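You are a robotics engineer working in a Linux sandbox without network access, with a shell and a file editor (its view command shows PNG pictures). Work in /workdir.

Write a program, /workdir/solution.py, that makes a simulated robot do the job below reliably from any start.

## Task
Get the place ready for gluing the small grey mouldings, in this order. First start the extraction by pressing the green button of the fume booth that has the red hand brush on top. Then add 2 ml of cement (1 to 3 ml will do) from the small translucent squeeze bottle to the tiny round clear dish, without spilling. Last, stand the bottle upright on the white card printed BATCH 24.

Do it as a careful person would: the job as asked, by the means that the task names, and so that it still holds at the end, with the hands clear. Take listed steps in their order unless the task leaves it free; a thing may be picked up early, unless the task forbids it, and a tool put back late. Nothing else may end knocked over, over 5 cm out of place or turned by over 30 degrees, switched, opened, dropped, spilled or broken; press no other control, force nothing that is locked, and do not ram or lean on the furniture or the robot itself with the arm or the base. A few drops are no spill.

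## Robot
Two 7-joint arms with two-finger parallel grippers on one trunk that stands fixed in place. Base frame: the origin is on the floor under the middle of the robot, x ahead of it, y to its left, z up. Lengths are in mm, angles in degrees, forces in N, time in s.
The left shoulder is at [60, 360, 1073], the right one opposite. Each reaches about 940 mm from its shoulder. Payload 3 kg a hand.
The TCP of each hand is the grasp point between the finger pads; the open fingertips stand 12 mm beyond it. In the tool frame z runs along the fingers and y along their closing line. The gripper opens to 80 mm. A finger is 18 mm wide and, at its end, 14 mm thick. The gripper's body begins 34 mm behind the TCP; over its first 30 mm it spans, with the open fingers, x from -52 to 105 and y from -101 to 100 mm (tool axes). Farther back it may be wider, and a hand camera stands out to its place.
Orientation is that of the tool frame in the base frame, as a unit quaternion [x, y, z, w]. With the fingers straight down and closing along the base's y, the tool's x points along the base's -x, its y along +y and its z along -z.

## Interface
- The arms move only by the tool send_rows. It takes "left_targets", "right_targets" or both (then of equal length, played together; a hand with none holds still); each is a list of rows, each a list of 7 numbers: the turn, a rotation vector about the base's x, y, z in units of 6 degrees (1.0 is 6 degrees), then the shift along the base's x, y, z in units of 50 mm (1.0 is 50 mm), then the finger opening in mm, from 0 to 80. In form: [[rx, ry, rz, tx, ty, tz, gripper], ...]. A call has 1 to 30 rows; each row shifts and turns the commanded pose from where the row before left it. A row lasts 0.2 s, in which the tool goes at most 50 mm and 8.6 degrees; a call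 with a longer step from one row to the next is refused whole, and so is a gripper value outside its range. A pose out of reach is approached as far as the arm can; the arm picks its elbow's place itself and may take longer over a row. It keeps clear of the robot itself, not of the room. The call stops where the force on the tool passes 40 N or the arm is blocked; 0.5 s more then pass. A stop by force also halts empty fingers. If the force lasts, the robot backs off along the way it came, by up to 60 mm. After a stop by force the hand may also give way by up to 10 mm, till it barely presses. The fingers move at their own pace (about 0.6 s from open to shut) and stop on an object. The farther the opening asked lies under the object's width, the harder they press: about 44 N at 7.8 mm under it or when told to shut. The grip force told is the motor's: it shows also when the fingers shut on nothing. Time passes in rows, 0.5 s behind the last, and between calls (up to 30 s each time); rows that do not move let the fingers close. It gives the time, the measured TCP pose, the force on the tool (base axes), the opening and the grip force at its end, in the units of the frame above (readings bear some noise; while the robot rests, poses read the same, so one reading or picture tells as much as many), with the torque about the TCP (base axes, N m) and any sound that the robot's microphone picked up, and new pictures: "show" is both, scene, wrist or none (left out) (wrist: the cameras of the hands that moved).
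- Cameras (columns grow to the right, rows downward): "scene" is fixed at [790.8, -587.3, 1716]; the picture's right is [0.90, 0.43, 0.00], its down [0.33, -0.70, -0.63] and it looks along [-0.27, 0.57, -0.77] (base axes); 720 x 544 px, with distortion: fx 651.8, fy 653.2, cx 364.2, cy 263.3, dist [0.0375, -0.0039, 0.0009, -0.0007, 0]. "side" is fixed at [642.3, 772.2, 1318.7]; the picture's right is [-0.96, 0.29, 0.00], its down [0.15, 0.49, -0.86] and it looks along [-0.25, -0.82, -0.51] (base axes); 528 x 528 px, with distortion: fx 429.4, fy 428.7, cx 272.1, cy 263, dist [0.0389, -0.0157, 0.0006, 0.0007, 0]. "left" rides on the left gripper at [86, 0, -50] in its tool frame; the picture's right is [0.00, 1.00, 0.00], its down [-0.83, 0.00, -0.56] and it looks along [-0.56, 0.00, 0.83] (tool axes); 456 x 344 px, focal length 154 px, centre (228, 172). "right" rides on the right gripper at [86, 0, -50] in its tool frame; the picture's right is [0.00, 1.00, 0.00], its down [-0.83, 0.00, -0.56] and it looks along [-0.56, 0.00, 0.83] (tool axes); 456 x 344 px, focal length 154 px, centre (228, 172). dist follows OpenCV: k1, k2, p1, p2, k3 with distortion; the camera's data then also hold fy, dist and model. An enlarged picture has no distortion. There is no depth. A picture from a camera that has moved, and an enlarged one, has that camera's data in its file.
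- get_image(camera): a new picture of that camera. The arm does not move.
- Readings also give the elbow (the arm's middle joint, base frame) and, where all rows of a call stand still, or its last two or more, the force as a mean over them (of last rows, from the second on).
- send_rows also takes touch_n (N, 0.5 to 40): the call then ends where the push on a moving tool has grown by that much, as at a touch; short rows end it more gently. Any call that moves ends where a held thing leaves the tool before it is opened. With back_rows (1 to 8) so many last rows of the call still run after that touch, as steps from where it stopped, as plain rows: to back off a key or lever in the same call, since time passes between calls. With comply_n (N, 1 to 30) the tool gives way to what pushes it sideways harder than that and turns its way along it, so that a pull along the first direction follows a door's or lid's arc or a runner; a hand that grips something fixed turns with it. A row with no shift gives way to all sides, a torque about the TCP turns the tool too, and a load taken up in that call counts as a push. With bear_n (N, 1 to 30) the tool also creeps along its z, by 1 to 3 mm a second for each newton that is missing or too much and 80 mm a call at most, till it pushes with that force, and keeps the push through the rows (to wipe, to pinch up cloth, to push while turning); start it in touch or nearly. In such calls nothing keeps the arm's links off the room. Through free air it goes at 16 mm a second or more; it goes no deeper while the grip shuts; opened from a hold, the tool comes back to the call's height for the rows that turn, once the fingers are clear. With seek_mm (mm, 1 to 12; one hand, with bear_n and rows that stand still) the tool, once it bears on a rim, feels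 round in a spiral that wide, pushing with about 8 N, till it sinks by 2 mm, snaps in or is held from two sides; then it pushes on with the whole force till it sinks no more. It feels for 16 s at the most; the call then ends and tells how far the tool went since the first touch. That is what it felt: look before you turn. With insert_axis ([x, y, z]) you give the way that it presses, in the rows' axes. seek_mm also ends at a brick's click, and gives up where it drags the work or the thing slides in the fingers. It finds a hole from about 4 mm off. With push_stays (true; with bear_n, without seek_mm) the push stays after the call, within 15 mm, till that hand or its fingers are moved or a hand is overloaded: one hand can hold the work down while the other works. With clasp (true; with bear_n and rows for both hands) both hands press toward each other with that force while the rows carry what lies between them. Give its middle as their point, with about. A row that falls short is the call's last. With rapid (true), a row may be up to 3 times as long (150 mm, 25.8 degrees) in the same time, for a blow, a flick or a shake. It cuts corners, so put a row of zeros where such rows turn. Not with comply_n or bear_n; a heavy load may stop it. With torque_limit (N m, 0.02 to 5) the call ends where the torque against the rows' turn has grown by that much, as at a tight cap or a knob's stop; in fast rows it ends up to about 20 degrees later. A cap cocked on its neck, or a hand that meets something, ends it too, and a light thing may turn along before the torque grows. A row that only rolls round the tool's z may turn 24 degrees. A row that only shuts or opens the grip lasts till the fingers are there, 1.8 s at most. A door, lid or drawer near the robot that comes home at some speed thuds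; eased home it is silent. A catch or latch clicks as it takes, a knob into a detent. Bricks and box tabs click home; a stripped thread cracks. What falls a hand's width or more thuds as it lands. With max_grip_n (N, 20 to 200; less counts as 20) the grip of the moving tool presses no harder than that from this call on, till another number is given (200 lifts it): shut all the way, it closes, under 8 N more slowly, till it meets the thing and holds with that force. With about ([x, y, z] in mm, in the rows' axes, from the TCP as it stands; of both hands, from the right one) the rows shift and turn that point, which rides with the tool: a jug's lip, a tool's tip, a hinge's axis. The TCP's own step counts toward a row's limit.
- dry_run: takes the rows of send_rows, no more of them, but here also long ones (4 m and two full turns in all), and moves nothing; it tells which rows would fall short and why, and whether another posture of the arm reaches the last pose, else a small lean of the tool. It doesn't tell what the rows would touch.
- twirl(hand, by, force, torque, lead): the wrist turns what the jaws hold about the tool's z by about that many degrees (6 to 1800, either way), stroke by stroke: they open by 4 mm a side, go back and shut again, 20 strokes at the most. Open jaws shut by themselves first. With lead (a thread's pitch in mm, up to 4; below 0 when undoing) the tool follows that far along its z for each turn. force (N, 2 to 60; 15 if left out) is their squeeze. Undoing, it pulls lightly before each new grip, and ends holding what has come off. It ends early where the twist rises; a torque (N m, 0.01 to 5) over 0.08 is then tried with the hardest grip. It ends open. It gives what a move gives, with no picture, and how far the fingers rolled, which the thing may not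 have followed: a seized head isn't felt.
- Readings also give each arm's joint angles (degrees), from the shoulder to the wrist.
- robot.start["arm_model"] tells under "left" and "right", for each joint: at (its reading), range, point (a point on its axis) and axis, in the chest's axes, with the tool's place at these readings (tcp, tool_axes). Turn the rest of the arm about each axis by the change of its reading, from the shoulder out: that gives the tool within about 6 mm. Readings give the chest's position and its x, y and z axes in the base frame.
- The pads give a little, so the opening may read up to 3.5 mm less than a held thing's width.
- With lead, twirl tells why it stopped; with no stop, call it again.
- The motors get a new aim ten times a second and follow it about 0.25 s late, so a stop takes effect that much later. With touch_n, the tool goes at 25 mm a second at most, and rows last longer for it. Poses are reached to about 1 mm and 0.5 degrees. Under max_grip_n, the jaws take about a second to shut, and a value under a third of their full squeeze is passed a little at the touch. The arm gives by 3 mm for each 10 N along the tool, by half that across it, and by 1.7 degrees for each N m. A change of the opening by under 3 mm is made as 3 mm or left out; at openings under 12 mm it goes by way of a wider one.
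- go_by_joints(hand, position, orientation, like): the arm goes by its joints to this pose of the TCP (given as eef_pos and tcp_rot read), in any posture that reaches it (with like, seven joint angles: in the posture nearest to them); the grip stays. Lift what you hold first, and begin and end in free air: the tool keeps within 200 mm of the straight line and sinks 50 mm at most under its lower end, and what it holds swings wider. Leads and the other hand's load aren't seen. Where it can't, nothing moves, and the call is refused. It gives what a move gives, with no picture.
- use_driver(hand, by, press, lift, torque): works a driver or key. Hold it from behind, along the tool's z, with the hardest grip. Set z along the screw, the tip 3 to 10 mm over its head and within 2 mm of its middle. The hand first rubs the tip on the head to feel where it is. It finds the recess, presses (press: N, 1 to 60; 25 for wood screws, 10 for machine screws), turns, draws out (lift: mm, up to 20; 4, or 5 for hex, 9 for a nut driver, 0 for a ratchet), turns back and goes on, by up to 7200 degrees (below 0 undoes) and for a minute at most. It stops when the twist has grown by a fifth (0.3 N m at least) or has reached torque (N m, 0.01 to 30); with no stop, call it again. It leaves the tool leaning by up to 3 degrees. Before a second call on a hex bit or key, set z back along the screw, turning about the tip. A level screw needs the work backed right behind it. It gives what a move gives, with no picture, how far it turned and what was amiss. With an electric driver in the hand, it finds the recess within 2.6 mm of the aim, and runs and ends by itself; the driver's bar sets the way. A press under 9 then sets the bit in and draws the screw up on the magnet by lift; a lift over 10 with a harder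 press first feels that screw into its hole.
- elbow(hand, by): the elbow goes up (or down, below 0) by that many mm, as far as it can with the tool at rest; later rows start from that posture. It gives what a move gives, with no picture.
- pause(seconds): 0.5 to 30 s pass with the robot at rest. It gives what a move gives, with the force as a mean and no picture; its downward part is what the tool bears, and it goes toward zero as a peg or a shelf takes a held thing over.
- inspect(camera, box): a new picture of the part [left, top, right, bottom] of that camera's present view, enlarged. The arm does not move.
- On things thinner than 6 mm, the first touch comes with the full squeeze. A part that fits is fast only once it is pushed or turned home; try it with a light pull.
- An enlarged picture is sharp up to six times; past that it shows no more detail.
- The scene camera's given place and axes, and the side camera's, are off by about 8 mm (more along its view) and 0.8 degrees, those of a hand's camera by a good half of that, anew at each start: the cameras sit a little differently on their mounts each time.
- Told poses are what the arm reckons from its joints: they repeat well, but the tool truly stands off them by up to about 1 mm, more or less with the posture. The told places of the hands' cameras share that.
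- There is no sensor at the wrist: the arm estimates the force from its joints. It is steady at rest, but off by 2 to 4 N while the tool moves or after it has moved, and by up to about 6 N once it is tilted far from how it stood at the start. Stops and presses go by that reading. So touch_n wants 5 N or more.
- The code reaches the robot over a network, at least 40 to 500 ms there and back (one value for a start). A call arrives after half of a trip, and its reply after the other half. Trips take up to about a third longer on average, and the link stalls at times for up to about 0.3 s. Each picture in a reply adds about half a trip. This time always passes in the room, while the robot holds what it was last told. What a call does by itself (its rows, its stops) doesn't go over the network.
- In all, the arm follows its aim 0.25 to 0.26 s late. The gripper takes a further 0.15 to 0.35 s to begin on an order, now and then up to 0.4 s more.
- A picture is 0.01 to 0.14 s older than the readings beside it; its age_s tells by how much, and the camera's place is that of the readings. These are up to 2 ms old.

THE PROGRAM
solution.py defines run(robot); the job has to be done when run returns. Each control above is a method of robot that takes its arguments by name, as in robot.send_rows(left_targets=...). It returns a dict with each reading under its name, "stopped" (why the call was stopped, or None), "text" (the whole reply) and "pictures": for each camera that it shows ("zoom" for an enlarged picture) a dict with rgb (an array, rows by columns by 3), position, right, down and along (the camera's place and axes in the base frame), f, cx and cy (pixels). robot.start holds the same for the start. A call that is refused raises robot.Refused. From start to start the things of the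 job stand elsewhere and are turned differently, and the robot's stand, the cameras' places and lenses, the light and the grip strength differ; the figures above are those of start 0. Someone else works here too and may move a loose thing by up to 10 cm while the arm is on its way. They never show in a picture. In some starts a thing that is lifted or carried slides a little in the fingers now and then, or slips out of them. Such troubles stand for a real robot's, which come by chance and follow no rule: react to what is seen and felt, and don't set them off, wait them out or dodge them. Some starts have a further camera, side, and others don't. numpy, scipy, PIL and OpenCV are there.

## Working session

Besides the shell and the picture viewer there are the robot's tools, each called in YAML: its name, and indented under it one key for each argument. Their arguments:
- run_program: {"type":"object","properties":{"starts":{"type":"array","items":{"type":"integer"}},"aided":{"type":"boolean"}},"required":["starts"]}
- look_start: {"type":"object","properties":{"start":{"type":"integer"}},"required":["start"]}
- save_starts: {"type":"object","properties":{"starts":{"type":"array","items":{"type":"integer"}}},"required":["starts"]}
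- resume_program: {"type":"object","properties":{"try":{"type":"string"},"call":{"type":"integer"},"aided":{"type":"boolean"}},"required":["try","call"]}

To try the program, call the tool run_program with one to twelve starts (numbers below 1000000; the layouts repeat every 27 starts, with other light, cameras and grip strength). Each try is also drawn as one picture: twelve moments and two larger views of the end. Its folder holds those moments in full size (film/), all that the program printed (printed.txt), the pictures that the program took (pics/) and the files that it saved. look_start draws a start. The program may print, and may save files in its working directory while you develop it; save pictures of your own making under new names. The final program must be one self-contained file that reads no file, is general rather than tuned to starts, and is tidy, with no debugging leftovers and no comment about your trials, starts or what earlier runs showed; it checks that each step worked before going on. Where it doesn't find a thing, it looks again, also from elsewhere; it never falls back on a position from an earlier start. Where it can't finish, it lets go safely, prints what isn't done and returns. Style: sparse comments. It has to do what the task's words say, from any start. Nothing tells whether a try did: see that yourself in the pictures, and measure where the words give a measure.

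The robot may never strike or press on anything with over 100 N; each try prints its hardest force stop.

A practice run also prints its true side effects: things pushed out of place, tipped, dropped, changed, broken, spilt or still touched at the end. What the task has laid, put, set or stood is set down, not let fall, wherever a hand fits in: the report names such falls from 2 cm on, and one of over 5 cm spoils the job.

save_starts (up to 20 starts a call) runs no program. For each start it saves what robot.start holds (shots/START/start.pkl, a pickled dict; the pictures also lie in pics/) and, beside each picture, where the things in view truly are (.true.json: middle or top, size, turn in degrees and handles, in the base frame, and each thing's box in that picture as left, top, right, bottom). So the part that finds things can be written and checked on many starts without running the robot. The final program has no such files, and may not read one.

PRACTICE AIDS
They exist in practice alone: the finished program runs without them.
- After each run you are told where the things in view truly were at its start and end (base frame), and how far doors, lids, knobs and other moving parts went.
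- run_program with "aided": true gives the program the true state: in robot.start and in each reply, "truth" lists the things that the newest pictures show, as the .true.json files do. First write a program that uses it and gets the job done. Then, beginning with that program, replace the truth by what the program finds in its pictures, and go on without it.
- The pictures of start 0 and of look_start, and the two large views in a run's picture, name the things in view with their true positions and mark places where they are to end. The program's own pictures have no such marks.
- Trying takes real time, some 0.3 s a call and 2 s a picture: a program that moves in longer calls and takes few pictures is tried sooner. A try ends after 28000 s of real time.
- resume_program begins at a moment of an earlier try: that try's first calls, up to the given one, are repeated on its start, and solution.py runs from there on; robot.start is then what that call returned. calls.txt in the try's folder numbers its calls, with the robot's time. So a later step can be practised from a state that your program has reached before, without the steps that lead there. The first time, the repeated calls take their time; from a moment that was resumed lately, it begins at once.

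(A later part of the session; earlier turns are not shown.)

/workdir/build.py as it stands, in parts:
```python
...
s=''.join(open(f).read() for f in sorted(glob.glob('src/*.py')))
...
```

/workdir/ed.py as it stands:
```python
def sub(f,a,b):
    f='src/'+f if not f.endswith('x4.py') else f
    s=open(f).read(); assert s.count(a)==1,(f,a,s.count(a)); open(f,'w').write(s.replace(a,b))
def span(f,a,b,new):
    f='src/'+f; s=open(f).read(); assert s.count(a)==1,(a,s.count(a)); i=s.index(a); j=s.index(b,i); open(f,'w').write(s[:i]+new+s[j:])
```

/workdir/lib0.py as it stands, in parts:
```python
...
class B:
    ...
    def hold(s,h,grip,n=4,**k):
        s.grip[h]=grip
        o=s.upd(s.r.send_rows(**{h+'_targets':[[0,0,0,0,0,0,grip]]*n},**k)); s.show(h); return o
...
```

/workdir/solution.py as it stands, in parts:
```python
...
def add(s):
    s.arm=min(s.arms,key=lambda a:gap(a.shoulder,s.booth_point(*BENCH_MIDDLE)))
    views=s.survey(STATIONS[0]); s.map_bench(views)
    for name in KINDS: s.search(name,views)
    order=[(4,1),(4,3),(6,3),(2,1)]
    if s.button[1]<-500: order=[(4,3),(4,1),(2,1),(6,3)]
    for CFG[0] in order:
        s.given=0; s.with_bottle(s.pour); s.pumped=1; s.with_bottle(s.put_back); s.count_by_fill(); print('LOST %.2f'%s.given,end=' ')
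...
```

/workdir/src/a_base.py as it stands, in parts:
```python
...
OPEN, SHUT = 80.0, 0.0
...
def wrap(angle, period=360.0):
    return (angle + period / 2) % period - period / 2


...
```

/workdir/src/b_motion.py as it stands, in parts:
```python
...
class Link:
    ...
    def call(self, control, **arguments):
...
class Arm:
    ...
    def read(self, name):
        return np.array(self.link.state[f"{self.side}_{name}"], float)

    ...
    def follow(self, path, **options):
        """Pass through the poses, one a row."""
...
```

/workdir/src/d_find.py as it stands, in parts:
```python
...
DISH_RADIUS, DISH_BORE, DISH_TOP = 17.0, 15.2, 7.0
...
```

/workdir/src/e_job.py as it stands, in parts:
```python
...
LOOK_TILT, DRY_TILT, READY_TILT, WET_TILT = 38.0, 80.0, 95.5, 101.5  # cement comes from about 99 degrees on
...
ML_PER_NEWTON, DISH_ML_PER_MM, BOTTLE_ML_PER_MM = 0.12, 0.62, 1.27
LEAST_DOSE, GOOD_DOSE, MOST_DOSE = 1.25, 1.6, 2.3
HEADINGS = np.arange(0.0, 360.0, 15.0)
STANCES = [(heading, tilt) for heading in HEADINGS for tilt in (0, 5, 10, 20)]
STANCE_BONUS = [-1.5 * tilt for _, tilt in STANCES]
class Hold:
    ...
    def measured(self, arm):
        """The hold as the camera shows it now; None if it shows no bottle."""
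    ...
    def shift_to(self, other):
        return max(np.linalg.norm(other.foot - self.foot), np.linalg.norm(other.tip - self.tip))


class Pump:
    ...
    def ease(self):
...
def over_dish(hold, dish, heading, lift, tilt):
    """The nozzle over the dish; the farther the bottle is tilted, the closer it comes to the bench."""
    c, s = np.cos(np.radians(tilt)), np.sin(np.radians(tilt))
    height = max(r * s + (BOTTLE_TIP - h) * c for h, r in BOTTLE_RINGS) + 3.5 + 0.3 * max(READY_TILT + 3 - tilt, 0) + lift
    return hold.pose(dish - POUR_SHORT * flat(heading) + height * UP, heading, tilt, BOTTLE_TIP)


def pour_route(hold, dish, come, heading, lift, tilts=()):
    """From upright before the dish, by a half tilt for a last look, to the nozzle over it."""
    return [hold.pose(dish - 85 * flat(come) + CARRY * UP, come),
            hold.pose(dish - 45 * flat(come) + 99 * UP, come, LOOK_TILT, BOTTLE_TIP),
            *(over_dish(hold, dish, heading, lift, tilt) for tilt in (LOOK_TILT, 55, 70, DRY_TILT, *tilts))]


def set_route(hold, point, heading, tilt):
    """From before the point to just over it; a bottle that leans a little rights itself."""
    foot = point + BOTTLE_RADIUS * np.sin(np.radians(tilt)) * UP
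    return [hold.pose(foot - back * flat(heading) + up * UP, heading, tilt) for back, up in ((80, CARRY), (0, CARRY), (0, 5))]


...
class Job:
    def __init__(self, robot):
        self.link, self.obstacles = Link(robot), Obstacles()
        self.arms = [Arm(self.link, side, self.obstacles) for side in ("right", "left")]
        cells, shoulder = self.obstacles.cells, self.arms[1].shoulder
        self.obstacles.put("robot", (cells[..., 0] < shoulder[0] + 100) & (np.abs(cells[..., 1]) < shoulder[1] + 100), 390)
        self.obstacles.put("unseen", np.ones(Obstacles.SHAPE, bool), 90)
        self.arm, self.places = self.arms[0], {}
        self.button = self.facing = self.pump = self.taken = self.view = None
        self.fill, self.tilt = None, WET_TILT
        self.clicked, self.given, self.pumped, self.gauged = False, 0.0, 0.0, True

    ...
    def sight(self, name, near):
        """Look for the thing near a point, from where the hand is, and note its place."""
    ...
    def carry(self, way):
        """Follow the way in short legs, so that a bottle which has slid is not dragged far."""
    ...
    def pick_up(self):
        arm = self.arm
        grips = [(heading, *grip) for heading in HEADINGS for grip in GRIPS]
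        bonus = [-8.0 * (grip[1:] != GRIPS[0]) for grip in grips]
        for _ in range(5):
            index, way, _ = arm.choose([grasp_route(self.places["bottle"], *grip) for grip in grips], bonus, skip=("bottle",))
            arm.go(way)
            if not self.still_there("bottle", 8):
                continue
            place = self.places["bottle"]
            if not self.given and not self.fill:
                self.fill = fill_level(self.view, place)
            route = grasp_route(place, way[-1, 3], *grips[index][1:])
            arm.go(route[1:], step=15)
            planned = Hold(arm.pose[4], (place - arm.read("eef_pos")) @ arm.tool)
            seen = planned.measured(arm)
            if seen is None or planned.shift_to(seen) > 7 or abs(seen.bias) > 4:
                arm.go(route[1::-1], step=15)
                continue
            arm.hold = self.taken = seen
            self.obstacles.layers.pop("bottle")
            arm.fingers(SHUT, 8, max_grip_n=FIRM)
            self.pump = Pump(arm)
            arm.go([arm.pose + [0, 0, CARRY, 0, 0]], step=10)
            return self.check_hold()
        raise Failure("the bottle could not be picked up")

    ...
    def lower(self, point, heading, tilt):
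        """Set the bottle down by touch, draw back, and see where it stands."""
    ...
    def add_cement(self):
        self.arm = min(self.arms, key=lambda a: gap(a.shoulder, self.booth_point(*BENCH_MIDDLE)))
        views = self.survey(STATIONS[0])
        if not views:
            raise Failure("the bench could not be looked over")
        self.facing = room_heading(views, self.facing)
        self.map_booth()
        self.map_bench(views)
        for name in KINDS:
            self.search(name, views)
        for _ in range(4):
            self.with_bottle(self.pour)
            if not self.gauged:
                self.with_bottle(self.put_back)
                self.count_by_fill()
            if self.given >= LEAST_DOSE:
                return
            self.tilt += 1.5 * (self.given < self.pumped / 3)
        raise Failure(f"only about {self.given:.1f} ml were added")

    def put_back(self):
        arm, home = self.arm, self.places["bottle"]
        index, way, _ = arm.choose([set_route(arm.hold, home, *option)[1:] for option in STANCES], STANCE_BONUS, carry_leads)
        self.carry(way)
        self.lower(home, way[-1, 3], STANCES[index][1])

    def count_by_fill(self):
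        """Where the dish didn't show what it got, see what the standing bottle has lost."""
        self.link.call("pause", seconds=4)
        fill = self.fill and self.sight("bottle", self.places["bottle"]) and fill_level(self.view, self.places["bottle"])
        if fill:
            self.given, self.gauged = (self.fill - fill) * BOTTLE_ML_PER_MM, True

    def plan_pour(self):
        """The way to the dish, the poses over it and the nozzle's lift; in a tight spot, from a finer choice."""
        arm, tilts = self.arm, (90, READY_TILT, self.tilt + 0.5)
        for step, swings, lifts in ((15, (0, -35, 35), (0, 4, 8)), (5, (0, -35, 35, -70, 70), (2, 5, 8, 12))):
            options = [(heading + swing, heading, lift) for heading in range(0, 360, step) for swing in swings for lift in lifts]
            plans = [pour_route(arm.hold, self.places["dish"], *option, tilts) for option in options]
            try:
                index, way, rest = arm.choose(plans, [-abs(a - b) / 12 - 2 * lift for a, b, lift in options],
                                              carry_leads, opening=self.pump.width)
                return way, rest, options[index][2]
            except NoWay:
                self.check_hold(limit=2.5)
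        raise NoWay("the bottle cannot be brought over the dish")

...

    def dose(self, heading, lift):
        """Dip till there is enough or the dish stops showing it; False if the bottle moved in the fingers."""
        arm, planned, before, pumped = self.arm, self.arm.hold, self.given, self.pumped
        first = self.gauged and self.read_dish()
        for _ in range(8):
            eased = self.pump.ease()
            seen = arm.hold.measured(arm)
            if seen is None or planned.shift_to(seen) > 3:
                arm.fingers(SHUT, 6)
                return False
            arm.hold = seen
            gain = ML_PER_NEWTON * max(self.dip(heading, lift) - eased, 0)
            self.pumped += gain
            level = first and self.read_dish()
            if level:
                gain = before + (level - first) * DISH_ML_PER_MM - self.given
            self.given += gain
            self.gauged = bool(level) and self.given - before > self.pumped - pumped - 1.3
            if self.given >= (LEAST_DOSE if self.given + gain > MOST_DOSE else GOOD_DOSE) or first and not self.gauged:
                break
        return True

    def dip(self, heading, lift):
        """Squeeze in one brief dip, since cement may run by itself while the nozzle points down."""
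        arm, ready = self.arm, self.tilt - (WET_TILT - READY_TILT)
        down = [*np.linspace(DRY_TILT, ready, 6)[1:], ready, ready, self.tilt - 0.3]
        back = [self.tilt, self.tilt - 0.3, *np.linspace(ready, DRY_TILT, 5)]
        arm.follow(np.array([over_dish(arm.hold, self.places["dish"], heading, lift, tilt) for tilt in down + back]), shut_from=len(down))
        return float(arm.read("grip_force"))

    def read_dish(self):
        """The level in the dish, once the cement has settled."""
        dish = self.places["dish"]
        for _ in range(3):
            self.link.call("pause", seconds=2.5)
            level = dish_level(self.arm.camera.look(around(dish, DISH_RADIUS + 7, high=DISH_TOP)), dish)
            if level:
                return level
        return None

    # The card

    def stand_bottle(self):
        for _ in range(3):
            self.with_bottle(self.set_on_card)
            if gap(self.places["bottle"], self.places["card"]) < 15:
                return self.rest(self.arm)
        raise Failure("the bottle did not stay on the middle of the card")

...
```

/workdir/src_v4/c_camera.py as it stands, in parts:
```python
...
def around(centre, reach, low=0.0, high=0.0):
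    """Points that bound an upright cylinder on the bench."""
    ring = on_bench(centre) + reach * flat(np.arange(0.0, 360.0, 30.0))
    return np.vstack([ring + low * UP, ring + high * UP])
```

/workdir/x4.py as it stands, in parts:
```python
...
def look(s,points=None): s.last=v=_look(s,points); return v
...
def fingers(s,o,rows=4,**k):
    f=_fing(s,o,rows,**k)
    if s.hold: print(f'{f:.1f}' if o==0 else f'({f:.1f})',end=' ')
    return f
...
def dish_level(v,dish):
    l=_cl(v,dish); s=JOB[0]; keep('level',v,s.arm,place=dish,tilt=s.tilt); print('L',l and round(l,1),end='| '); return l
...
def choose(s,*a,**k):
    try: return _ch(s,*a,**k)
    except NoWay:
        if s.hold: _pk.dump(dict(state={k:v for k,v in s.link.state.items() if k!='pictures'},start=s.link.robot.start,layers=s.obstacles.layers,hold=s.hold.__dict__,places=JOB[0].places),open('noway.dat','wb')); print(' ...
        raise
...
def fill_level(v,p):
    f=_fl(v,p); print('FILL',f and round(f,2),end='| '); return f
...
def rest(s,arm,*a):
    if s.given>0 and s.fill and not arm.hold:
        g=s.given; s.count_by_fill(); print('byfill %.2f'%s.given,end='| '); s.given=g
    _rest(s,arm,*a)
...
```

View /workdir/view/a.png

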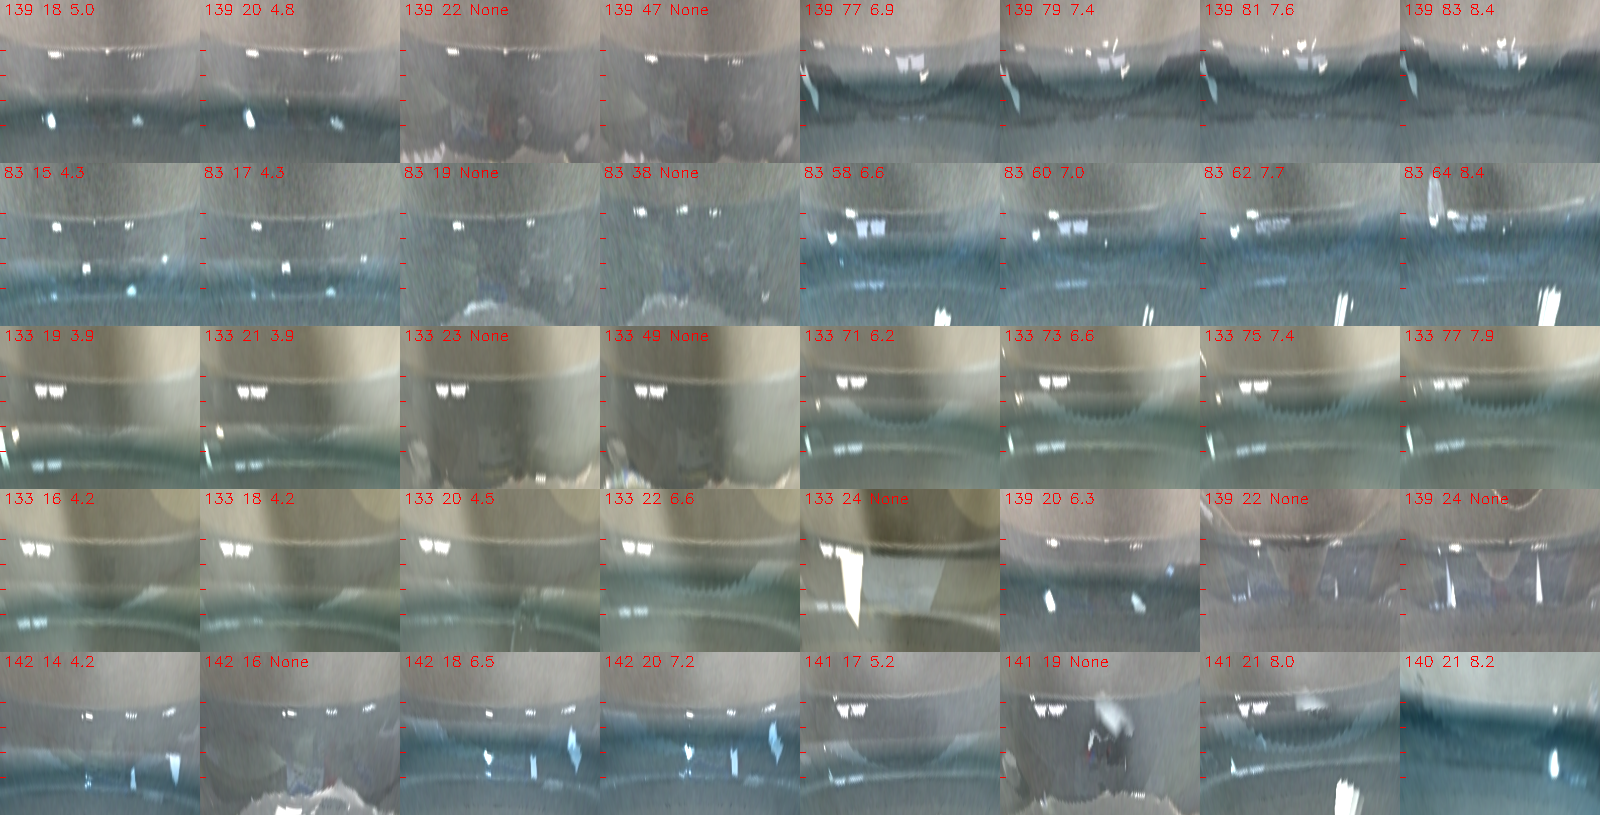

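```bash
cd /workdir && python - <<'E'
from ed import *
sub('e_job.py','LEAST_DOSE, GOOD_DOSE, MOST_DOSE = 1.25, 1.6, 2.3\n','LEAST_DOSE, GOOD_DOSE, MOST_DOSE = 1.2, 1.5, 2.2\nSHORT_DIP, LONG_DIP = (4, 0.55), (7, 0.9)  # rows with the nozzle down, and the share of a stroke that comes out\n')
span('e_job.py','    def dose(self','    # The card','''    def dose(self, heading, lift):
        """Dip till there is enough or the count is in doubt; False if the bottle moved in the fingers."""
        arm, planned, before, pumped = self.arm, self.arm.hold, self.given, self.pumped
        first, shown = self.gauged and self.read_dish(), before
        rows, share = SHORT_DIP if first else LONG_DIP
        for _ in range(8):
            eased = self.pump.ease()
            seen = arm.hold.measured(arm)
            if seen is None or planned.shift_to(seen) > 3:
                arm.fingers(SHUT, 6)
                return False
            arm.hold = seen
            gain = share * ML_PER_NEWTON * max(self.dip(heading, lift, rows) - eased, 0)
            self.pumped += gain
            level = first and self.read_dish()
            if level:
                shown = before + (level - first) * DISH_ML_PER_MM
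                gain = shown - self.given
            self.given += gain
            self.gauged = bool(level) and shown - before > self.pumped - pumped - 1.2
            # A first thin film hides the level, and so does a dish that is brim full.
            doubt = first and not self.gauged and (level or shown > 0.9)
            if doubt or self.given >= (LEAST_DOSE if self.given + gain > MOST_DOSE else GOOD_DOSE):
                break
        return True

    def dip(self, heading, lift, rows):
        """Squeeze in one brief dip, since cement may run by itself while the nozzle points down."""
        arm, ready = self.arm, self.tilt - (WET_TILT - READY_TILT)
        down = [*np.linspace(DRY_TILT, ready, 6)[1:], ready, ready]
        tilts = [*down, *(self.tilt - 0.3 * (row % 2) for row in range(rows + 1)), *np.linspace(ready, DRY_TILT, 5)]
        arm.follow(np.array([over_dish(arm.hold, self.places["dish"], heading, lift, tilt) for tilt in tilts]), shut_from=len(down) + 2)
        return float(arm.read("grip_force"))

    def read_dish(self):
        dish = self.places["dish"]
        self.link.call("pause", seconds=2.5)
        return dish_level(self.arm.camera.look(around(dish, DISH_RADIUS + 7, high=DISH_TOP)), dish)

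''')
span('e_job.py','    def put_back(self','    def plan_pour','''    def put_back(self):
        """Stand the bottle where it was taken, if possible from the same side."""
        arm, home = self.arm, self.places["bottle"]
        bonus = np.add(STANCE_BONUS, [-abs(wrap(heading - self.came)) / 8 for heading, _ in STANCES])
        index, way, _ = arm.choose([set_route(arm.hold, home, *option)[1:] for option in STANCES], bonus, carry_leads)
        self.carry(way)
        self.lower(home, way[-1, 3], STANCES[index][1])

    def count_by_fill(self):
        """Where the dish didn't show what it got, weigh the count against what the standing bottle has lost."""
        self.link.call("pause", seconds=4)
        fill = self.fill and self.sight("bottle", self.places["bottle"]) and fill_level(self.view, self.places["bottle"])
        if fill:
            self.given, self.gauged = (self.given + (self.fill - fill) * BOTTLE_ML_PER_MM) / 2, True

''')
sub('e_job.py','            arm.hold = self.taken = seen\n','            arm.hold, self.taken, self.came = seen, seen, way[-1, 3]\n')
sub('e_job.py','self.button = self.facing = self.pump = self.taken = self.view = None','self.button = self.facing = self.pump = self.taken = self.came = self.view = None')
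sub('e_job.py','self.pumped / 3)','self.pumped / 2)')
sub('x4.py',"g=s.given; s.count_by_fill(); print('byfill %.2f'%s.given,end='| '); s.given=g","g=s.given; s.count_by_fill(); print('byfill %.2f'%(2*s.given-g),end='| '); s.given=g")
E
cat > e.py <<'E'
def plan_pour(self):
    arm=self.arm; tilts=(90,READY_TILT,self.tilt+.5)
    options=[(105+sw,105,l) for sw in (0,-35,35) for l in (7,)]
    index,way,rest=arm.choose([pour_route(arm.hold,self.places['dish'],*o,tilts) for o in options],0,carry_leads,opening=self.pump.width)
    return way,rest,options[index][2]
Job.plan_pour=plan_pour
E
python build.py dev.py x4.py e.py
```

```text
(no output)
```

run_program:
  starts: [83,110]
  aided: true

```text
start 83: the program ran to its end; ended at 159 s after 96 calls; force stops 0; side effects: none; picture: runs/056_start83/film.png
truly, at the start (base frame, mm): green start button of the left fume booth middle [844.0, -213.0, 898.0], slid to -0.0 (shut 0.0, open 4.0); squeeze bottle of plastic cement middle [562.0, 254.0, 791.0], turned 67.0 degrees; clear cement dish middle [473.0, 316.0, 753.0], turned -9.0 degrees; batch card middle [364.0, 299.0, 751.0], turned 97.0 degrees; cone peg middle [586.0, 204.0, 752.0], turned 150.0 degrees; cone peg middle [606.0, 220.0, 752.0], turned -70.0 degrees; cone peg middle [602.0, 201.0, 752.0], turned 160.0 degrees; cone peg middle [620.0, 221.0, 752.0], turned 10.0 degrees; cone peg middle [594.0, 187.0, 752.0], turned -30.0 degrees; plain-headed moulding middle [650.0, 277.0, 754.0], turned -65.0 degrees; cone peg middle [586.0, 173.0, 752.0], turned 70.0 degrees; small moulding middle [661.0, 351.0, 752.0], turned -90.0 degrees; cone peg middle [615.0, 195.0, 752.0], turned -10.0 degrees; cone peg middle [632.0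, 208.0, 752.0], turned -120.0 degrees; cone peg middle [607.0, 181.0, 752.0], turned 25.0 degrees; small moulding middle [674.0, 333.0, 752.0], turned -40.0 degrees
truly, at the end (base frame, mm): green start button of the left fume booth middle [844.0, -213.0, 898.0], slid to -0.0 (shut 0.0, open 4.0); squeeze bottle of plastic cement middle [363.0, 300.0, 794.0], turned -56.0 degrees; clear cement dish middle [473.0, 316.0, 753.0], turned -9.0 degrees; batch card middle [364.0, 299.0, 751.0], turned 97.0 degrees
truly, parts that move: green start button of the left fume booth slides from 0 (shut) to 4 (open) mm: -0 at the start, -0 to 3.7 on the way, -0 at the end; red stop button of the left fume booth slides from 0 (shut) to 4 (open) mm: -0 at the start, -0 to -0 on the way, -0 at the end; fan speed knob of the left fume booth turns from 0 (shut) to 120 (open) degrees: 0 at the start, 0 to 0 on the way, 0 at the end
survey| 40 b 0.36 e0.3 | 44 c 0.74 e0.4 | 48 d 0.56 e0.1 | 53 b 0.32 e0.6 | FILL 24.15| .18.0 j+0.1 ..71 d 0.59 e0.1 | 
DOSE h-255 l7 L 4.2| (15.6) 19.1 (12.0) .>18.3 L None| (12.0) .>18.6 L None| (11.7) .>18.6 L 5.9| (11.9) .>18.8 L 6.2| (11.3) .>18.8 L 6.9| given 1.67/2.26| ...139 c 0.67 e0.9 | j-0.3 .touch 0.7| .151 b 0.34 e0.4 | 156 b 0.33 e0.1 | FILL 23.2| byfill 1.21| Done: the extraction is on, about 1.7 ml were added, and the bottle stands on the card.

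start 110: the program ran to its end; ended at 182 s after 100 calls; force stops 0; side effects: none; picture: runs/056_start110/film.png
truly, at the start (base frame, mm): green start button of the left fume booth middle [844.0, -213.0, 898.0], slid to -0.0 (shut 0.0, open 4.0); squeeze bottle of plastic cement middle [562.0, 254.0, 791.0], turned 67.0 degrees; clear cement dish middle [473.0, 316.0, 753.0], turned -9.0 degrees; batch card middle [364.0, 299.0, 751.0], turned 97.0 degrees; cone peg middle [586.0, 204.0, 752.0], turned 150.0 degrees; cone peg middle [606.0, 220.0, 752.0], turned -70.0 degrees; cone peg middle [602.0, 201.0, 752.0], turned 160.0 degrees; cone peg middle [594.0, 187.0, 752.0], turned -30.0 degrees; cone peg middle [586.0, 173.0, 752.0], turned 70.0 degrees; cone peg middle [620.0, 221.0, 752.0], turned 10.0 degrees; cone peg middle [615.0, 195.0, 752.0], turned -10.0 degrees; cone peg middle [607.0, 181.0, 752.0], turned 25.0 degrees; cone peg middle [632.0, 208.0, 752.0], turned -120.0 degrees; plain-headed moulding middle [650.0, 277.0, 754.0], turned -65.0 degrees; cone peg middle [609.0, 163.0, 752.0], turned -140.0 degrees; cone peg middle [630.0, 192.0, 752.0], turned 110.0 degrees
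truly, at the end (base frame, mm): green start button of the left fume booth middle [844.0, -213.0, 898.0], slid to -0.0 (shut 0.0, open 4.0); squeeze bottle of plastic cement middle [362.0, 300.0, 794.0], turned -56.0 degrees; clear cement dish middle [473.0, 316.0, 753.0], turned -9.0 degrees; batch card middle [364.0, 299.0, 751.0], turned 97.0 degrees
truly, parts that move: green start button of the left fume booth slides from 0 (shut) to 4 (open) mm: -0 at the start, -0 to 3.6 on the way, -0 at the end; red stop button of the left fume booth slides from 0 (shut) to 4 (open) mm: -0 at the start, -0 to -0 on the way, -0 at the end; fan speed knob of the left fume booth turns from 0 (shut) to 120 (open) degrees: 0 at the start, 0 to 0 on the way, 0 at the end
survey| 45 b 0.42 e1.1 | 50 c 0.70 e1.4 | 56 d 0.78 e1.2 | 61 b 0.39 e1.5 | FILL 24.0| .16.9 ...80 d 0.77 e0.9 | 
DOSE h-255 l7 L 4.9| (11.9) .>17.6 L None| (12.3) .>17.9 L None| (12.5) .>17.8 L 6.4| (12.4) .>17.7 L 6.8| (12.4) .>17.8 L 7.2| (12.3) j+0.4 >17.7 L 7.9| given 1.86/2.16| ...159 c 0.59 e0.7 | ..touch 0.3| .173 b 0.38 e1.2 | 178 b 0.39 e1.1 | FILL 22.9| byfill 1.40| Done: the extraction is on, about 1.9 ml were added, and the bottle stands on the card.
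```

```bash
cd /workdir && python - <<'E'
from ed import *
sub('e_job.py','(4, 0.55), (7, 0.9)','(4, 0.45), (7, 0.8)')
E
cat > e.py <<'E'
_rd=Job.read_dish
Job.read_dish=lambda s:_rd(s) and None
_d2=Job.dip
def dip(s,*a): f=_d2(s,*a); _rd(s); return f
Job.dip=dip
E
python build.py dev.py x4.py e.py
```

```text
(no output)
```

run_program:
  starts: [143,144,163,165,158]

```text
start 143: the program ran to its end; ended at 220 s after 127 calls; force stops 0; side effects: none; picture: runs/057_start143/film.png
truly, at the start (base frame, mm): green start button of the left fume booth middle [894.0, -263.0, 898.0], slid to -0.0 (shut 0.0, open 4.0); squeeze bottle of plastic cement middle [609.0, 203.0, 791.0], turned 43.0 degrees; clear cement dish middle [810.0, 221.0, 753.0], turned 3.0 degrees; batch card middle [415.0, 310.0, 751.0], turned 154.0 degrees; cone peg middle [636.0, 154.0, 752.0], turned 150.0 degrees; cone peg middle [656.0, 170.0, 752.0], turned -70.0 degrees; plain-headed moulding middle [700.0, 227.0, 754.0], turned -65.0 degrees; cone peg middle [652.0, 151.0, 752.0], turned 160.0 degrees; cone peg middle [670.0, 171.0, 752.0], turned 10.0 degrees; cone peg middle [644.0, 137.0, 752.0], turned -30.0 degrees; cone peg middle [682.0, 158.0, 752.0], turned -120.0 degrees; cone peg middle [665.0, 145.0, 752.0], turned -10.0 degrees; cone peg middle [636.0, 123.0, 752.0], turned 70.0 degrees; cone peg middle [657.0, 131.0, 752.0], turned 25.0 degrees; cone peg middle [659.0, 113.0, 752.0], turned -140.0 degrees; sheet of paper with paint spots middle [958.0, 355.0, 1060.0], its own corners [[904.0, 406.0, 1060.0], [912.0, 296.0, 1060.0], [1012.0, 303.0, 1060.0], [1004.0, 413.0, 1060.0]], 100% lying open
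truly, at the end (base frame, mm): green start button of the left fume booth middle [894.0, -263.0, 898.0], slid to -0.0 (shut 0.0, open 4.0); squeeze bottle of plastic cement middle [415.0, 310.0, 794.0], turned 12.0 degrees; clear cement dish middle [810.0, 221.0, 753.0], turned 3.0 degrees; batch card middle [415.0, 310.0, 751.0], turned 154.0 degrees
truly, parts that move: green start button of the left fume booth slides from 0 (shut) to 4 (open) mm: -0 at the start, -0 to 4 on the way, -0 at the end; red stop button of the left fume booth slides from 0 (shut) to 4 (open) mm: -0 at the start, -0 to -0 on the way, -0 at the end; fan speed knob of the left fume booth turns from 0 (shut) to 120 (open) degrees: 0 at the start, 0 to 0 on the way, 0 at the end; thumb key of the lighter slides from 0 (shut) to 5 (open) mm: -0 at the start, -0 to -0 on the way, -0 at the end
survey| 47 b 0.54 [609.5 202.4] | 51 c 0.75 [416.4 309.2] | 60 d 0.75 [810.9 221.5] | 64 b 0.38 [609.8 203.3] | FILL 24.25| .16.8 j+0.2 .....88 d 0.70 [810.3 221.2] | 
DOSE h-90 l0 L 4.1| (12.6) .>21.1 L None| (12.8) .>20.6 L 5.8| given 1.56/1.56| ....touch -0.2| .143 b 0.40 [604.9 203.9] | 149 b 0.38 [605.1 204.1] | FILL 23.4| 151 b 0.41 [605.2 204. ] | .20.8 ...h16.1 p65 [-48.5  -1.2  23.7]|ASIDE| touch 1.1| .176 b 0.43 [519.9 294.2] | 178 b 0.43 [520.1 294.5] | .20.6 ....195 c 0.68 [415.2 309.4] | ..touch 0.2| .210 b 0.37 [415.3 310. ] | 215 b 0.38 [415.6 309.9] | FILL 23.45| byfill 1.02| Done: the extraction is on, about 1.3 ml were added, and the bottle stands on the card.

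start 144: the program ran to its end; ended at 231 s after 119 calls; force stops 0; side effects: none; picture: runs/057_start144/film.png
truly, at the start (base frame, mm): green start button of the left fume booth middle [794.0, -163.0, 898.0], slid to -0.0 (shut 0.0, open 4.0); squeeze bottle of plastic cement middle [461.0, 362.0, 791.0], turned 138.0 degrees; clear cement dish middle [420.0, 270.0, 753.0], turned -88.0 degrees; batch card middle [310.0, 366.0, 751.0], turned 4.0 degrees; sheet of paper with paint spots middle [858.0, 455.0, 1060.0], its own corners [[804.0, 506.0, 1060.0], [812.0, 396.0, 1060.0], [912.0, 403.0, 1060.0], [904.0, 513.0, 1060.0]], 100% lying open; beige tray of sorted mouldings middle [617.0, -591.0, 759.0], turned -96.0 degrees; plain-headed moulding middle [600.0, 327.0, 754.0], turned -65.0 degrees; cone peg middle [570.0, 272.0, 752.0], turned 10.0 degrees; cone peg middle [556.0, 270.0, 752.0], turned -70.0 degrees; cone peg middle [552.0, 251.0, 752.0], turned 160.0 degrees; cone peg middle [536.0, 254.0, 752.0], turned 150.0 degrees; cone peg middle [565.0, 245.0, 752.0], turned -10.0 degrees; plate moulding middle [744.0, 367.0, 752.0], turned -30.0 degrees; plate moulding middle [745.0, 349.0, 752.0], turned 80.0 degrees; plain-headed moulding middle [750.0, 331.0, 754.0], turned 110.0 degrees; plate moulding middle [758.0, 358.0, 752.0], turned -80.0 degrees
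truly, at the end (base frame, mm): green start button of the left fume booth middle [794.0, -163.0, 898.0], slid to -0.0 (shut 0.0, open 4.0); squeeze bottle of plastic cement middle [310.0, 365.0, 794.0], turned 137.0 degrees; clear cement dish middle [420.0, 270.0, 753.0], turned -88.0 degrees; batch card middle [310.0, 366.0, 751.0], turned 4.0 degrees
truly, parts that move: green start button of the left fume booth slides from 0 (shut) to 4 (open) mm: -0 at the start, -0 to 3.6 on the way, -0 at the end; red stop button of the left fume booth slides from 0 (shut) to 4 (open) mm: -0 at the start, -0 to -0 on the way, -0 at the end; fan speed knob of the left fume booth turns from 0 (shut) to 120 (open) degrees: 0 at the start, 0 to 0 on the way, 0 at the end; thumb key of the lighter slides from 0 (shut) to 5 (open) mm: -0 at the start, -0 to -0 on the way, -0 at the end
survey| 50 b 0.42 [461.7 362.2] | 54 c 0.69 [309.9 366.9] | 60 d 0.78 [420.5 271.5] | 65 b 0.32 [460.9 362. ] | FILL 23.9| .18.6 ......94 d 0.76 [421.1 269.8] | 
DOSE h-255 l0 L 4.6| (8.5) 20.2 (11.6) .>20.1 L None| (10.6) 20.6 (13.5) .>19.9 L 6.4| (13.1) .>20.3 L 7.3| given 2.12/2.12| ....touch 0.1| .177 b 0.35 [460.9 361.9] | 183 b 0.32 [461.  361.9] | FILL 23.1| 185 b 0.34 [461.  361.7] | .17.7 .....204 c 0.66 [309.6 365.5] | ..touch 0.3| .221 b 0.38 [309.1 365.2] | 226 b 0.38 [309.  365.4] | FILL 22.9| byfill 1.27| Done: the extraction is on, about 1.6 ml were added, and the bottle stands on the card.

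start 163: the program ran to its end; ended at 212 s after 122 calls; force stops 0; side effects: none; picture: runs/057_start163/film.png
truly, at the start (base frame, mm): green start button of the left fume booth middle [844.0, -213.0, 898.0], slid to -0.0 (shut 0.0, open 4.0); squeeze bottle of plastic cement middle [570.0, 122.0, 791.0], turned -160.0 degrees; clear cement dish middle [685.0, 395.0, 753.0], turned 120.0 degrees; batch card middle [362.0, 191.0, 751.0], turned 153.0 degrees; plain-headed moulding middle [650.0, 277.0, 754.0], turned -65.0 degrees; cone peg middle [606.0, 220.0, 752.0], turned -70.0 degrees; cone peg middle [620.0, 221.0, 752.0], turned 10.0 degrees; cone peg middle [586.0, 204.0, 752.0], turned 150.0 degrees; cone peg middle [602.0, 201.0, 752.0], turned 160.0 degrees; cone peg middle [615.0, 195.0, 752.0], turned -10.0 degrees; cone peg middle [630.0, 192.0, 752.0], turned 110.0 degrees; sheet of paper with paint spots middle [908.0, 405.0, 1060.0], its own corners [[854.0, 456.0, 1060.0], [862.0, 346.0, 1060.0], [962.0, 353.0, 1060.0], [954.0, 463.0, 1060.0]], 100% lying open; plate moulding middle [794.0, 317.0, 752.0], turned -30.0 degrees; plate moulding middle [795.0, 299.0, 752.0], turned 80.0 degrees; plain-headed moulding middle [800.0, 281.0, 754.0], turned 110.0 degrees; plain-headed moulding middle [811.0, 351.0, 754.0], turned 30.0 degrees
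truly, at the end (base frame, mm): green start button of the left fume booth middle [844.0, -213.0, 898.0], slid to -0.0 (shut 0.0, open 4.0); squeeze bottle of plastic cement middle [362.0, 190.0, 794.0], turned 154.0 degrees; clear cement dish middle [686.0, 395.0, 753.0], turned 120.0 degrees; batch card middle [362.0, 191.0, 751.0], turned 153.0 degrees
truly, parts that move: green start button of the left fume booth slides from 0 (shut) to 4 (open) mm: -0 at the start, -0 to 3.6 on the way, -0 at the end; red stop button of the left fume booth slides from 0 (shut) to 4 (open) mm: -0 at the start, -0 to -0 on the way, -0 at the end; fan speed knob of the left fume booth turns from 0 (shut) to 120 (open) degrees: 0 at the start, 0 to 0 on the way, 0 at the end; thumb key of the lighter slides from 0 (shut) to 5 (open) mm: -0 at the start, -0 to -0 on the way, -0 at the end
survey| 45 b 0.43 [570.2 121.7] | 50 c 0.72 [361.8 191.1] | 56 d 0.53 [685.5 394.6] | 63 b 0.37 [570.2 122.4] | FILL 24.05| .21.9 .......91 d 0.64 [684.8 393.6] | 
DOSE h-315 l4 L None| (7.3) 21.0 (9.1) 21.7 (11.4) .>21.7 L None| (11.3) .>21.4 L None| given 1.96/1.96| .....notouch -0.4| .161 b 0.32 [571.1 122.7] | 167 b 0.34 [571.  121.9] | FILL 23.05| 168 b 0.36 [570.6 121.6] | .22.0 .......188 c 0.67 [361.8 190.6] | ..touch 0.2| .202 b 0.36 [361.9 189.9] | 208 b 0.34 [361.9 190.1] | FILL 23.15| byfill 1.14| Done: the extraction is on, about 1.6 ml were added, and the bottle stands on the card.

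start 165: the program ran to its end; ended at 209 s after 116 calls; force stops 0; side effects: none; picture: runs/057_start165/film.png
truly, at the start (base frame, mm): green start button of the left fume booth middle [894.0, -213.0, 898.0], slid to -0.0 (shut 0.0, open 4.0); squeeze bottle of plastic cement middle [632.0, 341.0, 791.0], turned -170.0 degrees; clear cement dish middle [745.0, 388.0, 753.0], turned -38.0 degrees; batch card middle [408.0, 274.0, 751.0], turned 162.0 degrees; cone peg middle [636.0, 204.0, 752.0], turned 150.0 degrees; cone peg middle [656.0, 220.0, 752.0], turned -70.0 degrees; cone peg middle [644.0, 187.0, 752.0], turned -30.0 degrees; cone peg middle [636.0, 173.0, 752.0], turned 70.0 degrees; cone peg middle [652.0, 201.0, 752.0], turned 160.0 degrees; cone peg middle [670.0, 221.0, 752.0], turned 10.0 degrees; cone peg middle [657.0, 181.0, 752.0], turned 25.0 degrees; cone peg middle [665.0, 195.0, 752.0], turned -10.0 degrees; cone peg middle [659.0, 163.0, 752.0], turned -140.0 degrees; cone peg middle [682.0, 208.0, 752.0], turned -120.0 degrees; cone peg middle [680.0, 192.0, 752.0], turned 110.0 degrees; plain-headed moulding middle [700.0, 277.0, 754.0], turned -65.0 degrees
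truly, at the end (base frame, mm): green start button of the left fume booth middle [894.0, -213.0, 898.0], slid to -0.0 (shut 0.0, open 4.0); squeeze bottle of plastic cement middle [407.0, 273.0, 794.0], turned -5.0 degrees; clear cement dish middle [746.0, 388.0, 753.0], turned -38.0 degrees; batch card middle [408.0, 274.0, 751.0], turned 162.0 degrees
truly, parts that move: green start button of the left fume booth slides from 0 (shut) to 4 (open) mm: -0 at the start, -0 to 3.7 on the way, -0 at the end; red stop button of the left fume booth slides from 0 (shut) to 4 (open) mm: -0 at the start, -0 to -0 on the way, -0 at the end; fan speed knob of the left fume booth turns from 0 (shut) to 120 (open) degrees: 0 at the start, 0 to 0 on the way, 0 at the end
survey| 47 b 0.54 [632.2 339.6] | 51 c 0.73 [409.1 273. ] | 58 d 0.51 [744.1 386.6] | 66 b 0.29 [631.3 341.9] | FILL 24.4| .21.0 ......94 d 0.30 [745.2 387.9] | 
DOSE h-315 l4 L None| (9.0) 20.7 (11.1) .>20.9 L None| (10.5) 20.4 (12.9) .>20.6 L None| given 1.68/1.68| ..touch -0.9| .155 b 0.28 [628.6 340.8] | 160 b 0.30 [628.8 341. ] | FILL 23.7| 162 b 0.26 [628.9 341. ] | .20.5 .......184 c 0.63 [407.1 273.4] | ..touch 0.0| .199 b 0.32 [406.9 272.1] | 204 b 0.35 [406.9 272.2] | FILL 24.2| byfill 0.25| Done: the extraction is on, about 1.3 ml were added, and the bottle stands on the card.

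start 158: the program ran to its end; ended at 189 s after 112 calls; force stops 0; side effects: none; picture: runs/057_start158/film.png
truly, at the start (base frame, mm): green start button of the left fume booth middle [894.0, -213.0, 898.0], slid to -0.0 (shut 0.0, open 4.0); squeeze bottle of plastic cement middle [550.0, 242.0, 791.0], turned 56.0 degrees; clear cement dish middle [753.0, 345.0, 753.0], turned 5.0 degrees; batch card middle [492.0, 436.0, 751.0], turned -118.0 degrees; cone peg middle [636.0, 204.0, 752.0], turned 150.0 degrees; cone peg middle [656.0, 220.0, 752.0], turned -70.0 degrees; cone peg middle [652.0, 201.0, 752.0], turned 160.0 degrees; cone peg middle [670.0, 222.0, 752.0], turned 10.0 degrees; cone peg middle [644.0, 188.0, 752.0], turned -30.0 degrees; plain-headed moulding middle [700.0, 277.0, 754.0], turned -65.0 degrees; cone peg middle [636.0, 173.0, 752.0], turned 70.0 degrees; cone peg middle [682.0, 208.0, 752.0], turned -120.0 degrees; cone peg middle [665.0, 195.0, 752.0], turned -10.0 degrees; cone peg middle [657.0, 181.0, 752.0], turned 25.0 degrees; cone peg middle [680.0, 192.0, 752.0], turned 110.0 degrees; cone peg middle [659.0, 163.0, 752.0], turned -140.0 degrees
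truly, at the end (base frame, mm): green start button of the left fume booth middle [894.0, -213.0, 898.0], slid to -0.0 (shut 0.0, open 4.0); squeeze bottle of plastic cement middle [497.0, 437.0, 794.0], turned -97.0 degrees; clear cement dish middle [753.0, 345.0, 753.0], turned 4.0 degrees; batch card middle [492.0, 436.0, 751.0], turned -118.0 degrees
truly, parts that move: green start button of the left fume booth slides from 0 (shut) to 4 (open) mm: -0 at the start, -0 to 3.7 on the way, -0 at the end; red stop button of the left fume booth slides from 0 (shut) to 4 (open) mm: -0 at the start, -0 to -0 on the way, -0 at the end; fan speed knob of the left fume booth turns from 0 (shut) to 120 (open) degrees: 0 at the start, 0 to 0 on the way, 0 at the end
survey| 42 b 0.53 [550.2 239.9] | 46 c 0.68 [492.8 434.3] | 53 d 0.66 [753.  345.4] | 57 b 0.35 [549.2 241.3] | FILL 24.15| .16.8 .......83 d 0.65 [752.7 343.2] | 
DOSE h-285 l0 L None| (13.1) .>20.7 L None| (13.4) .>21.1 L None| given 1.47/1.47| .....touch 0.4| .140 b 0.35 [549.  239.9] | 145 b 0.38 [549.  240.8] | FILL 23.4| 147 b 0.34 [549.2 240.8] | .16.5 ....166 c 0.57 [492.6 435.9] | ..touch 0.2| .179 b 0.37 [496.7 436.1] | 184 b 0.34 [496.7 435.8] | FILL 23.9| byfill 0.32| Done: the extraction is on, about 1.2 ml were added, and the bottle stands on the card.
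```

```bash
cd /workdir && python - <<'E'
from ed import *
sub('e_job.py','SHORT_DIP, LONG_DIP = (4, 0.45), (7, 0.8)  # rows with the nozzle down, and the share of a stroke that comes out\n','''# Rows with the nozzle down, before and during the squeeze, and the share of a stroke that comes out.
Dip = namedtuple("Dip", "before during share")
SHORT_DIP, LONG_DIP = Dip(2, 3, 0.42), Dip(6, 6, 0.9)
''')
sub('e_job.py','        rows, share = SHORT_DIP if first else LONG_DIP\n','')
sub('e_job.py','''            gain = share * ML_PER_NEWTON * max(self.dip(heading, lift, rows) - eased, 0)
''','''            dip = SHORT_DIP if first or self.given > GOOD_DOSE / 2 + 0.1 else LONG_DIP
            gain = dip.share * ML_PER_NEWTON * max(self.dip(heading, lift, dip) - eased, 0)
''')
sub('e_job.py','def dip(self, heading, lift, rows):','def dip(self, heading, lift, dip):')
sub('e_job.py','for row in range(rows + 1))','for row in range(dip.before + dip.during))')
sub('e_job.py','shut_from=len(down) + 2','shut_from=len(down) + dip.before')
E
cat > e.py <<'E'
_rd=Job.read_dish
Job.read_dish=lambda s:_rd(s) and None
_d2=Job.dip
def dip(s,h,l,d): f=_d2(s,h,l,LONG_DIP); _rd(s); return f
Job.dip=dip
SHORT_DIP=LONG_DIP
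GOOD_DOSE=1.4
Job.stand_bottle=lambda s:None
E
python build.py dev.py x4.py e.py
```

```text
(no output)
```

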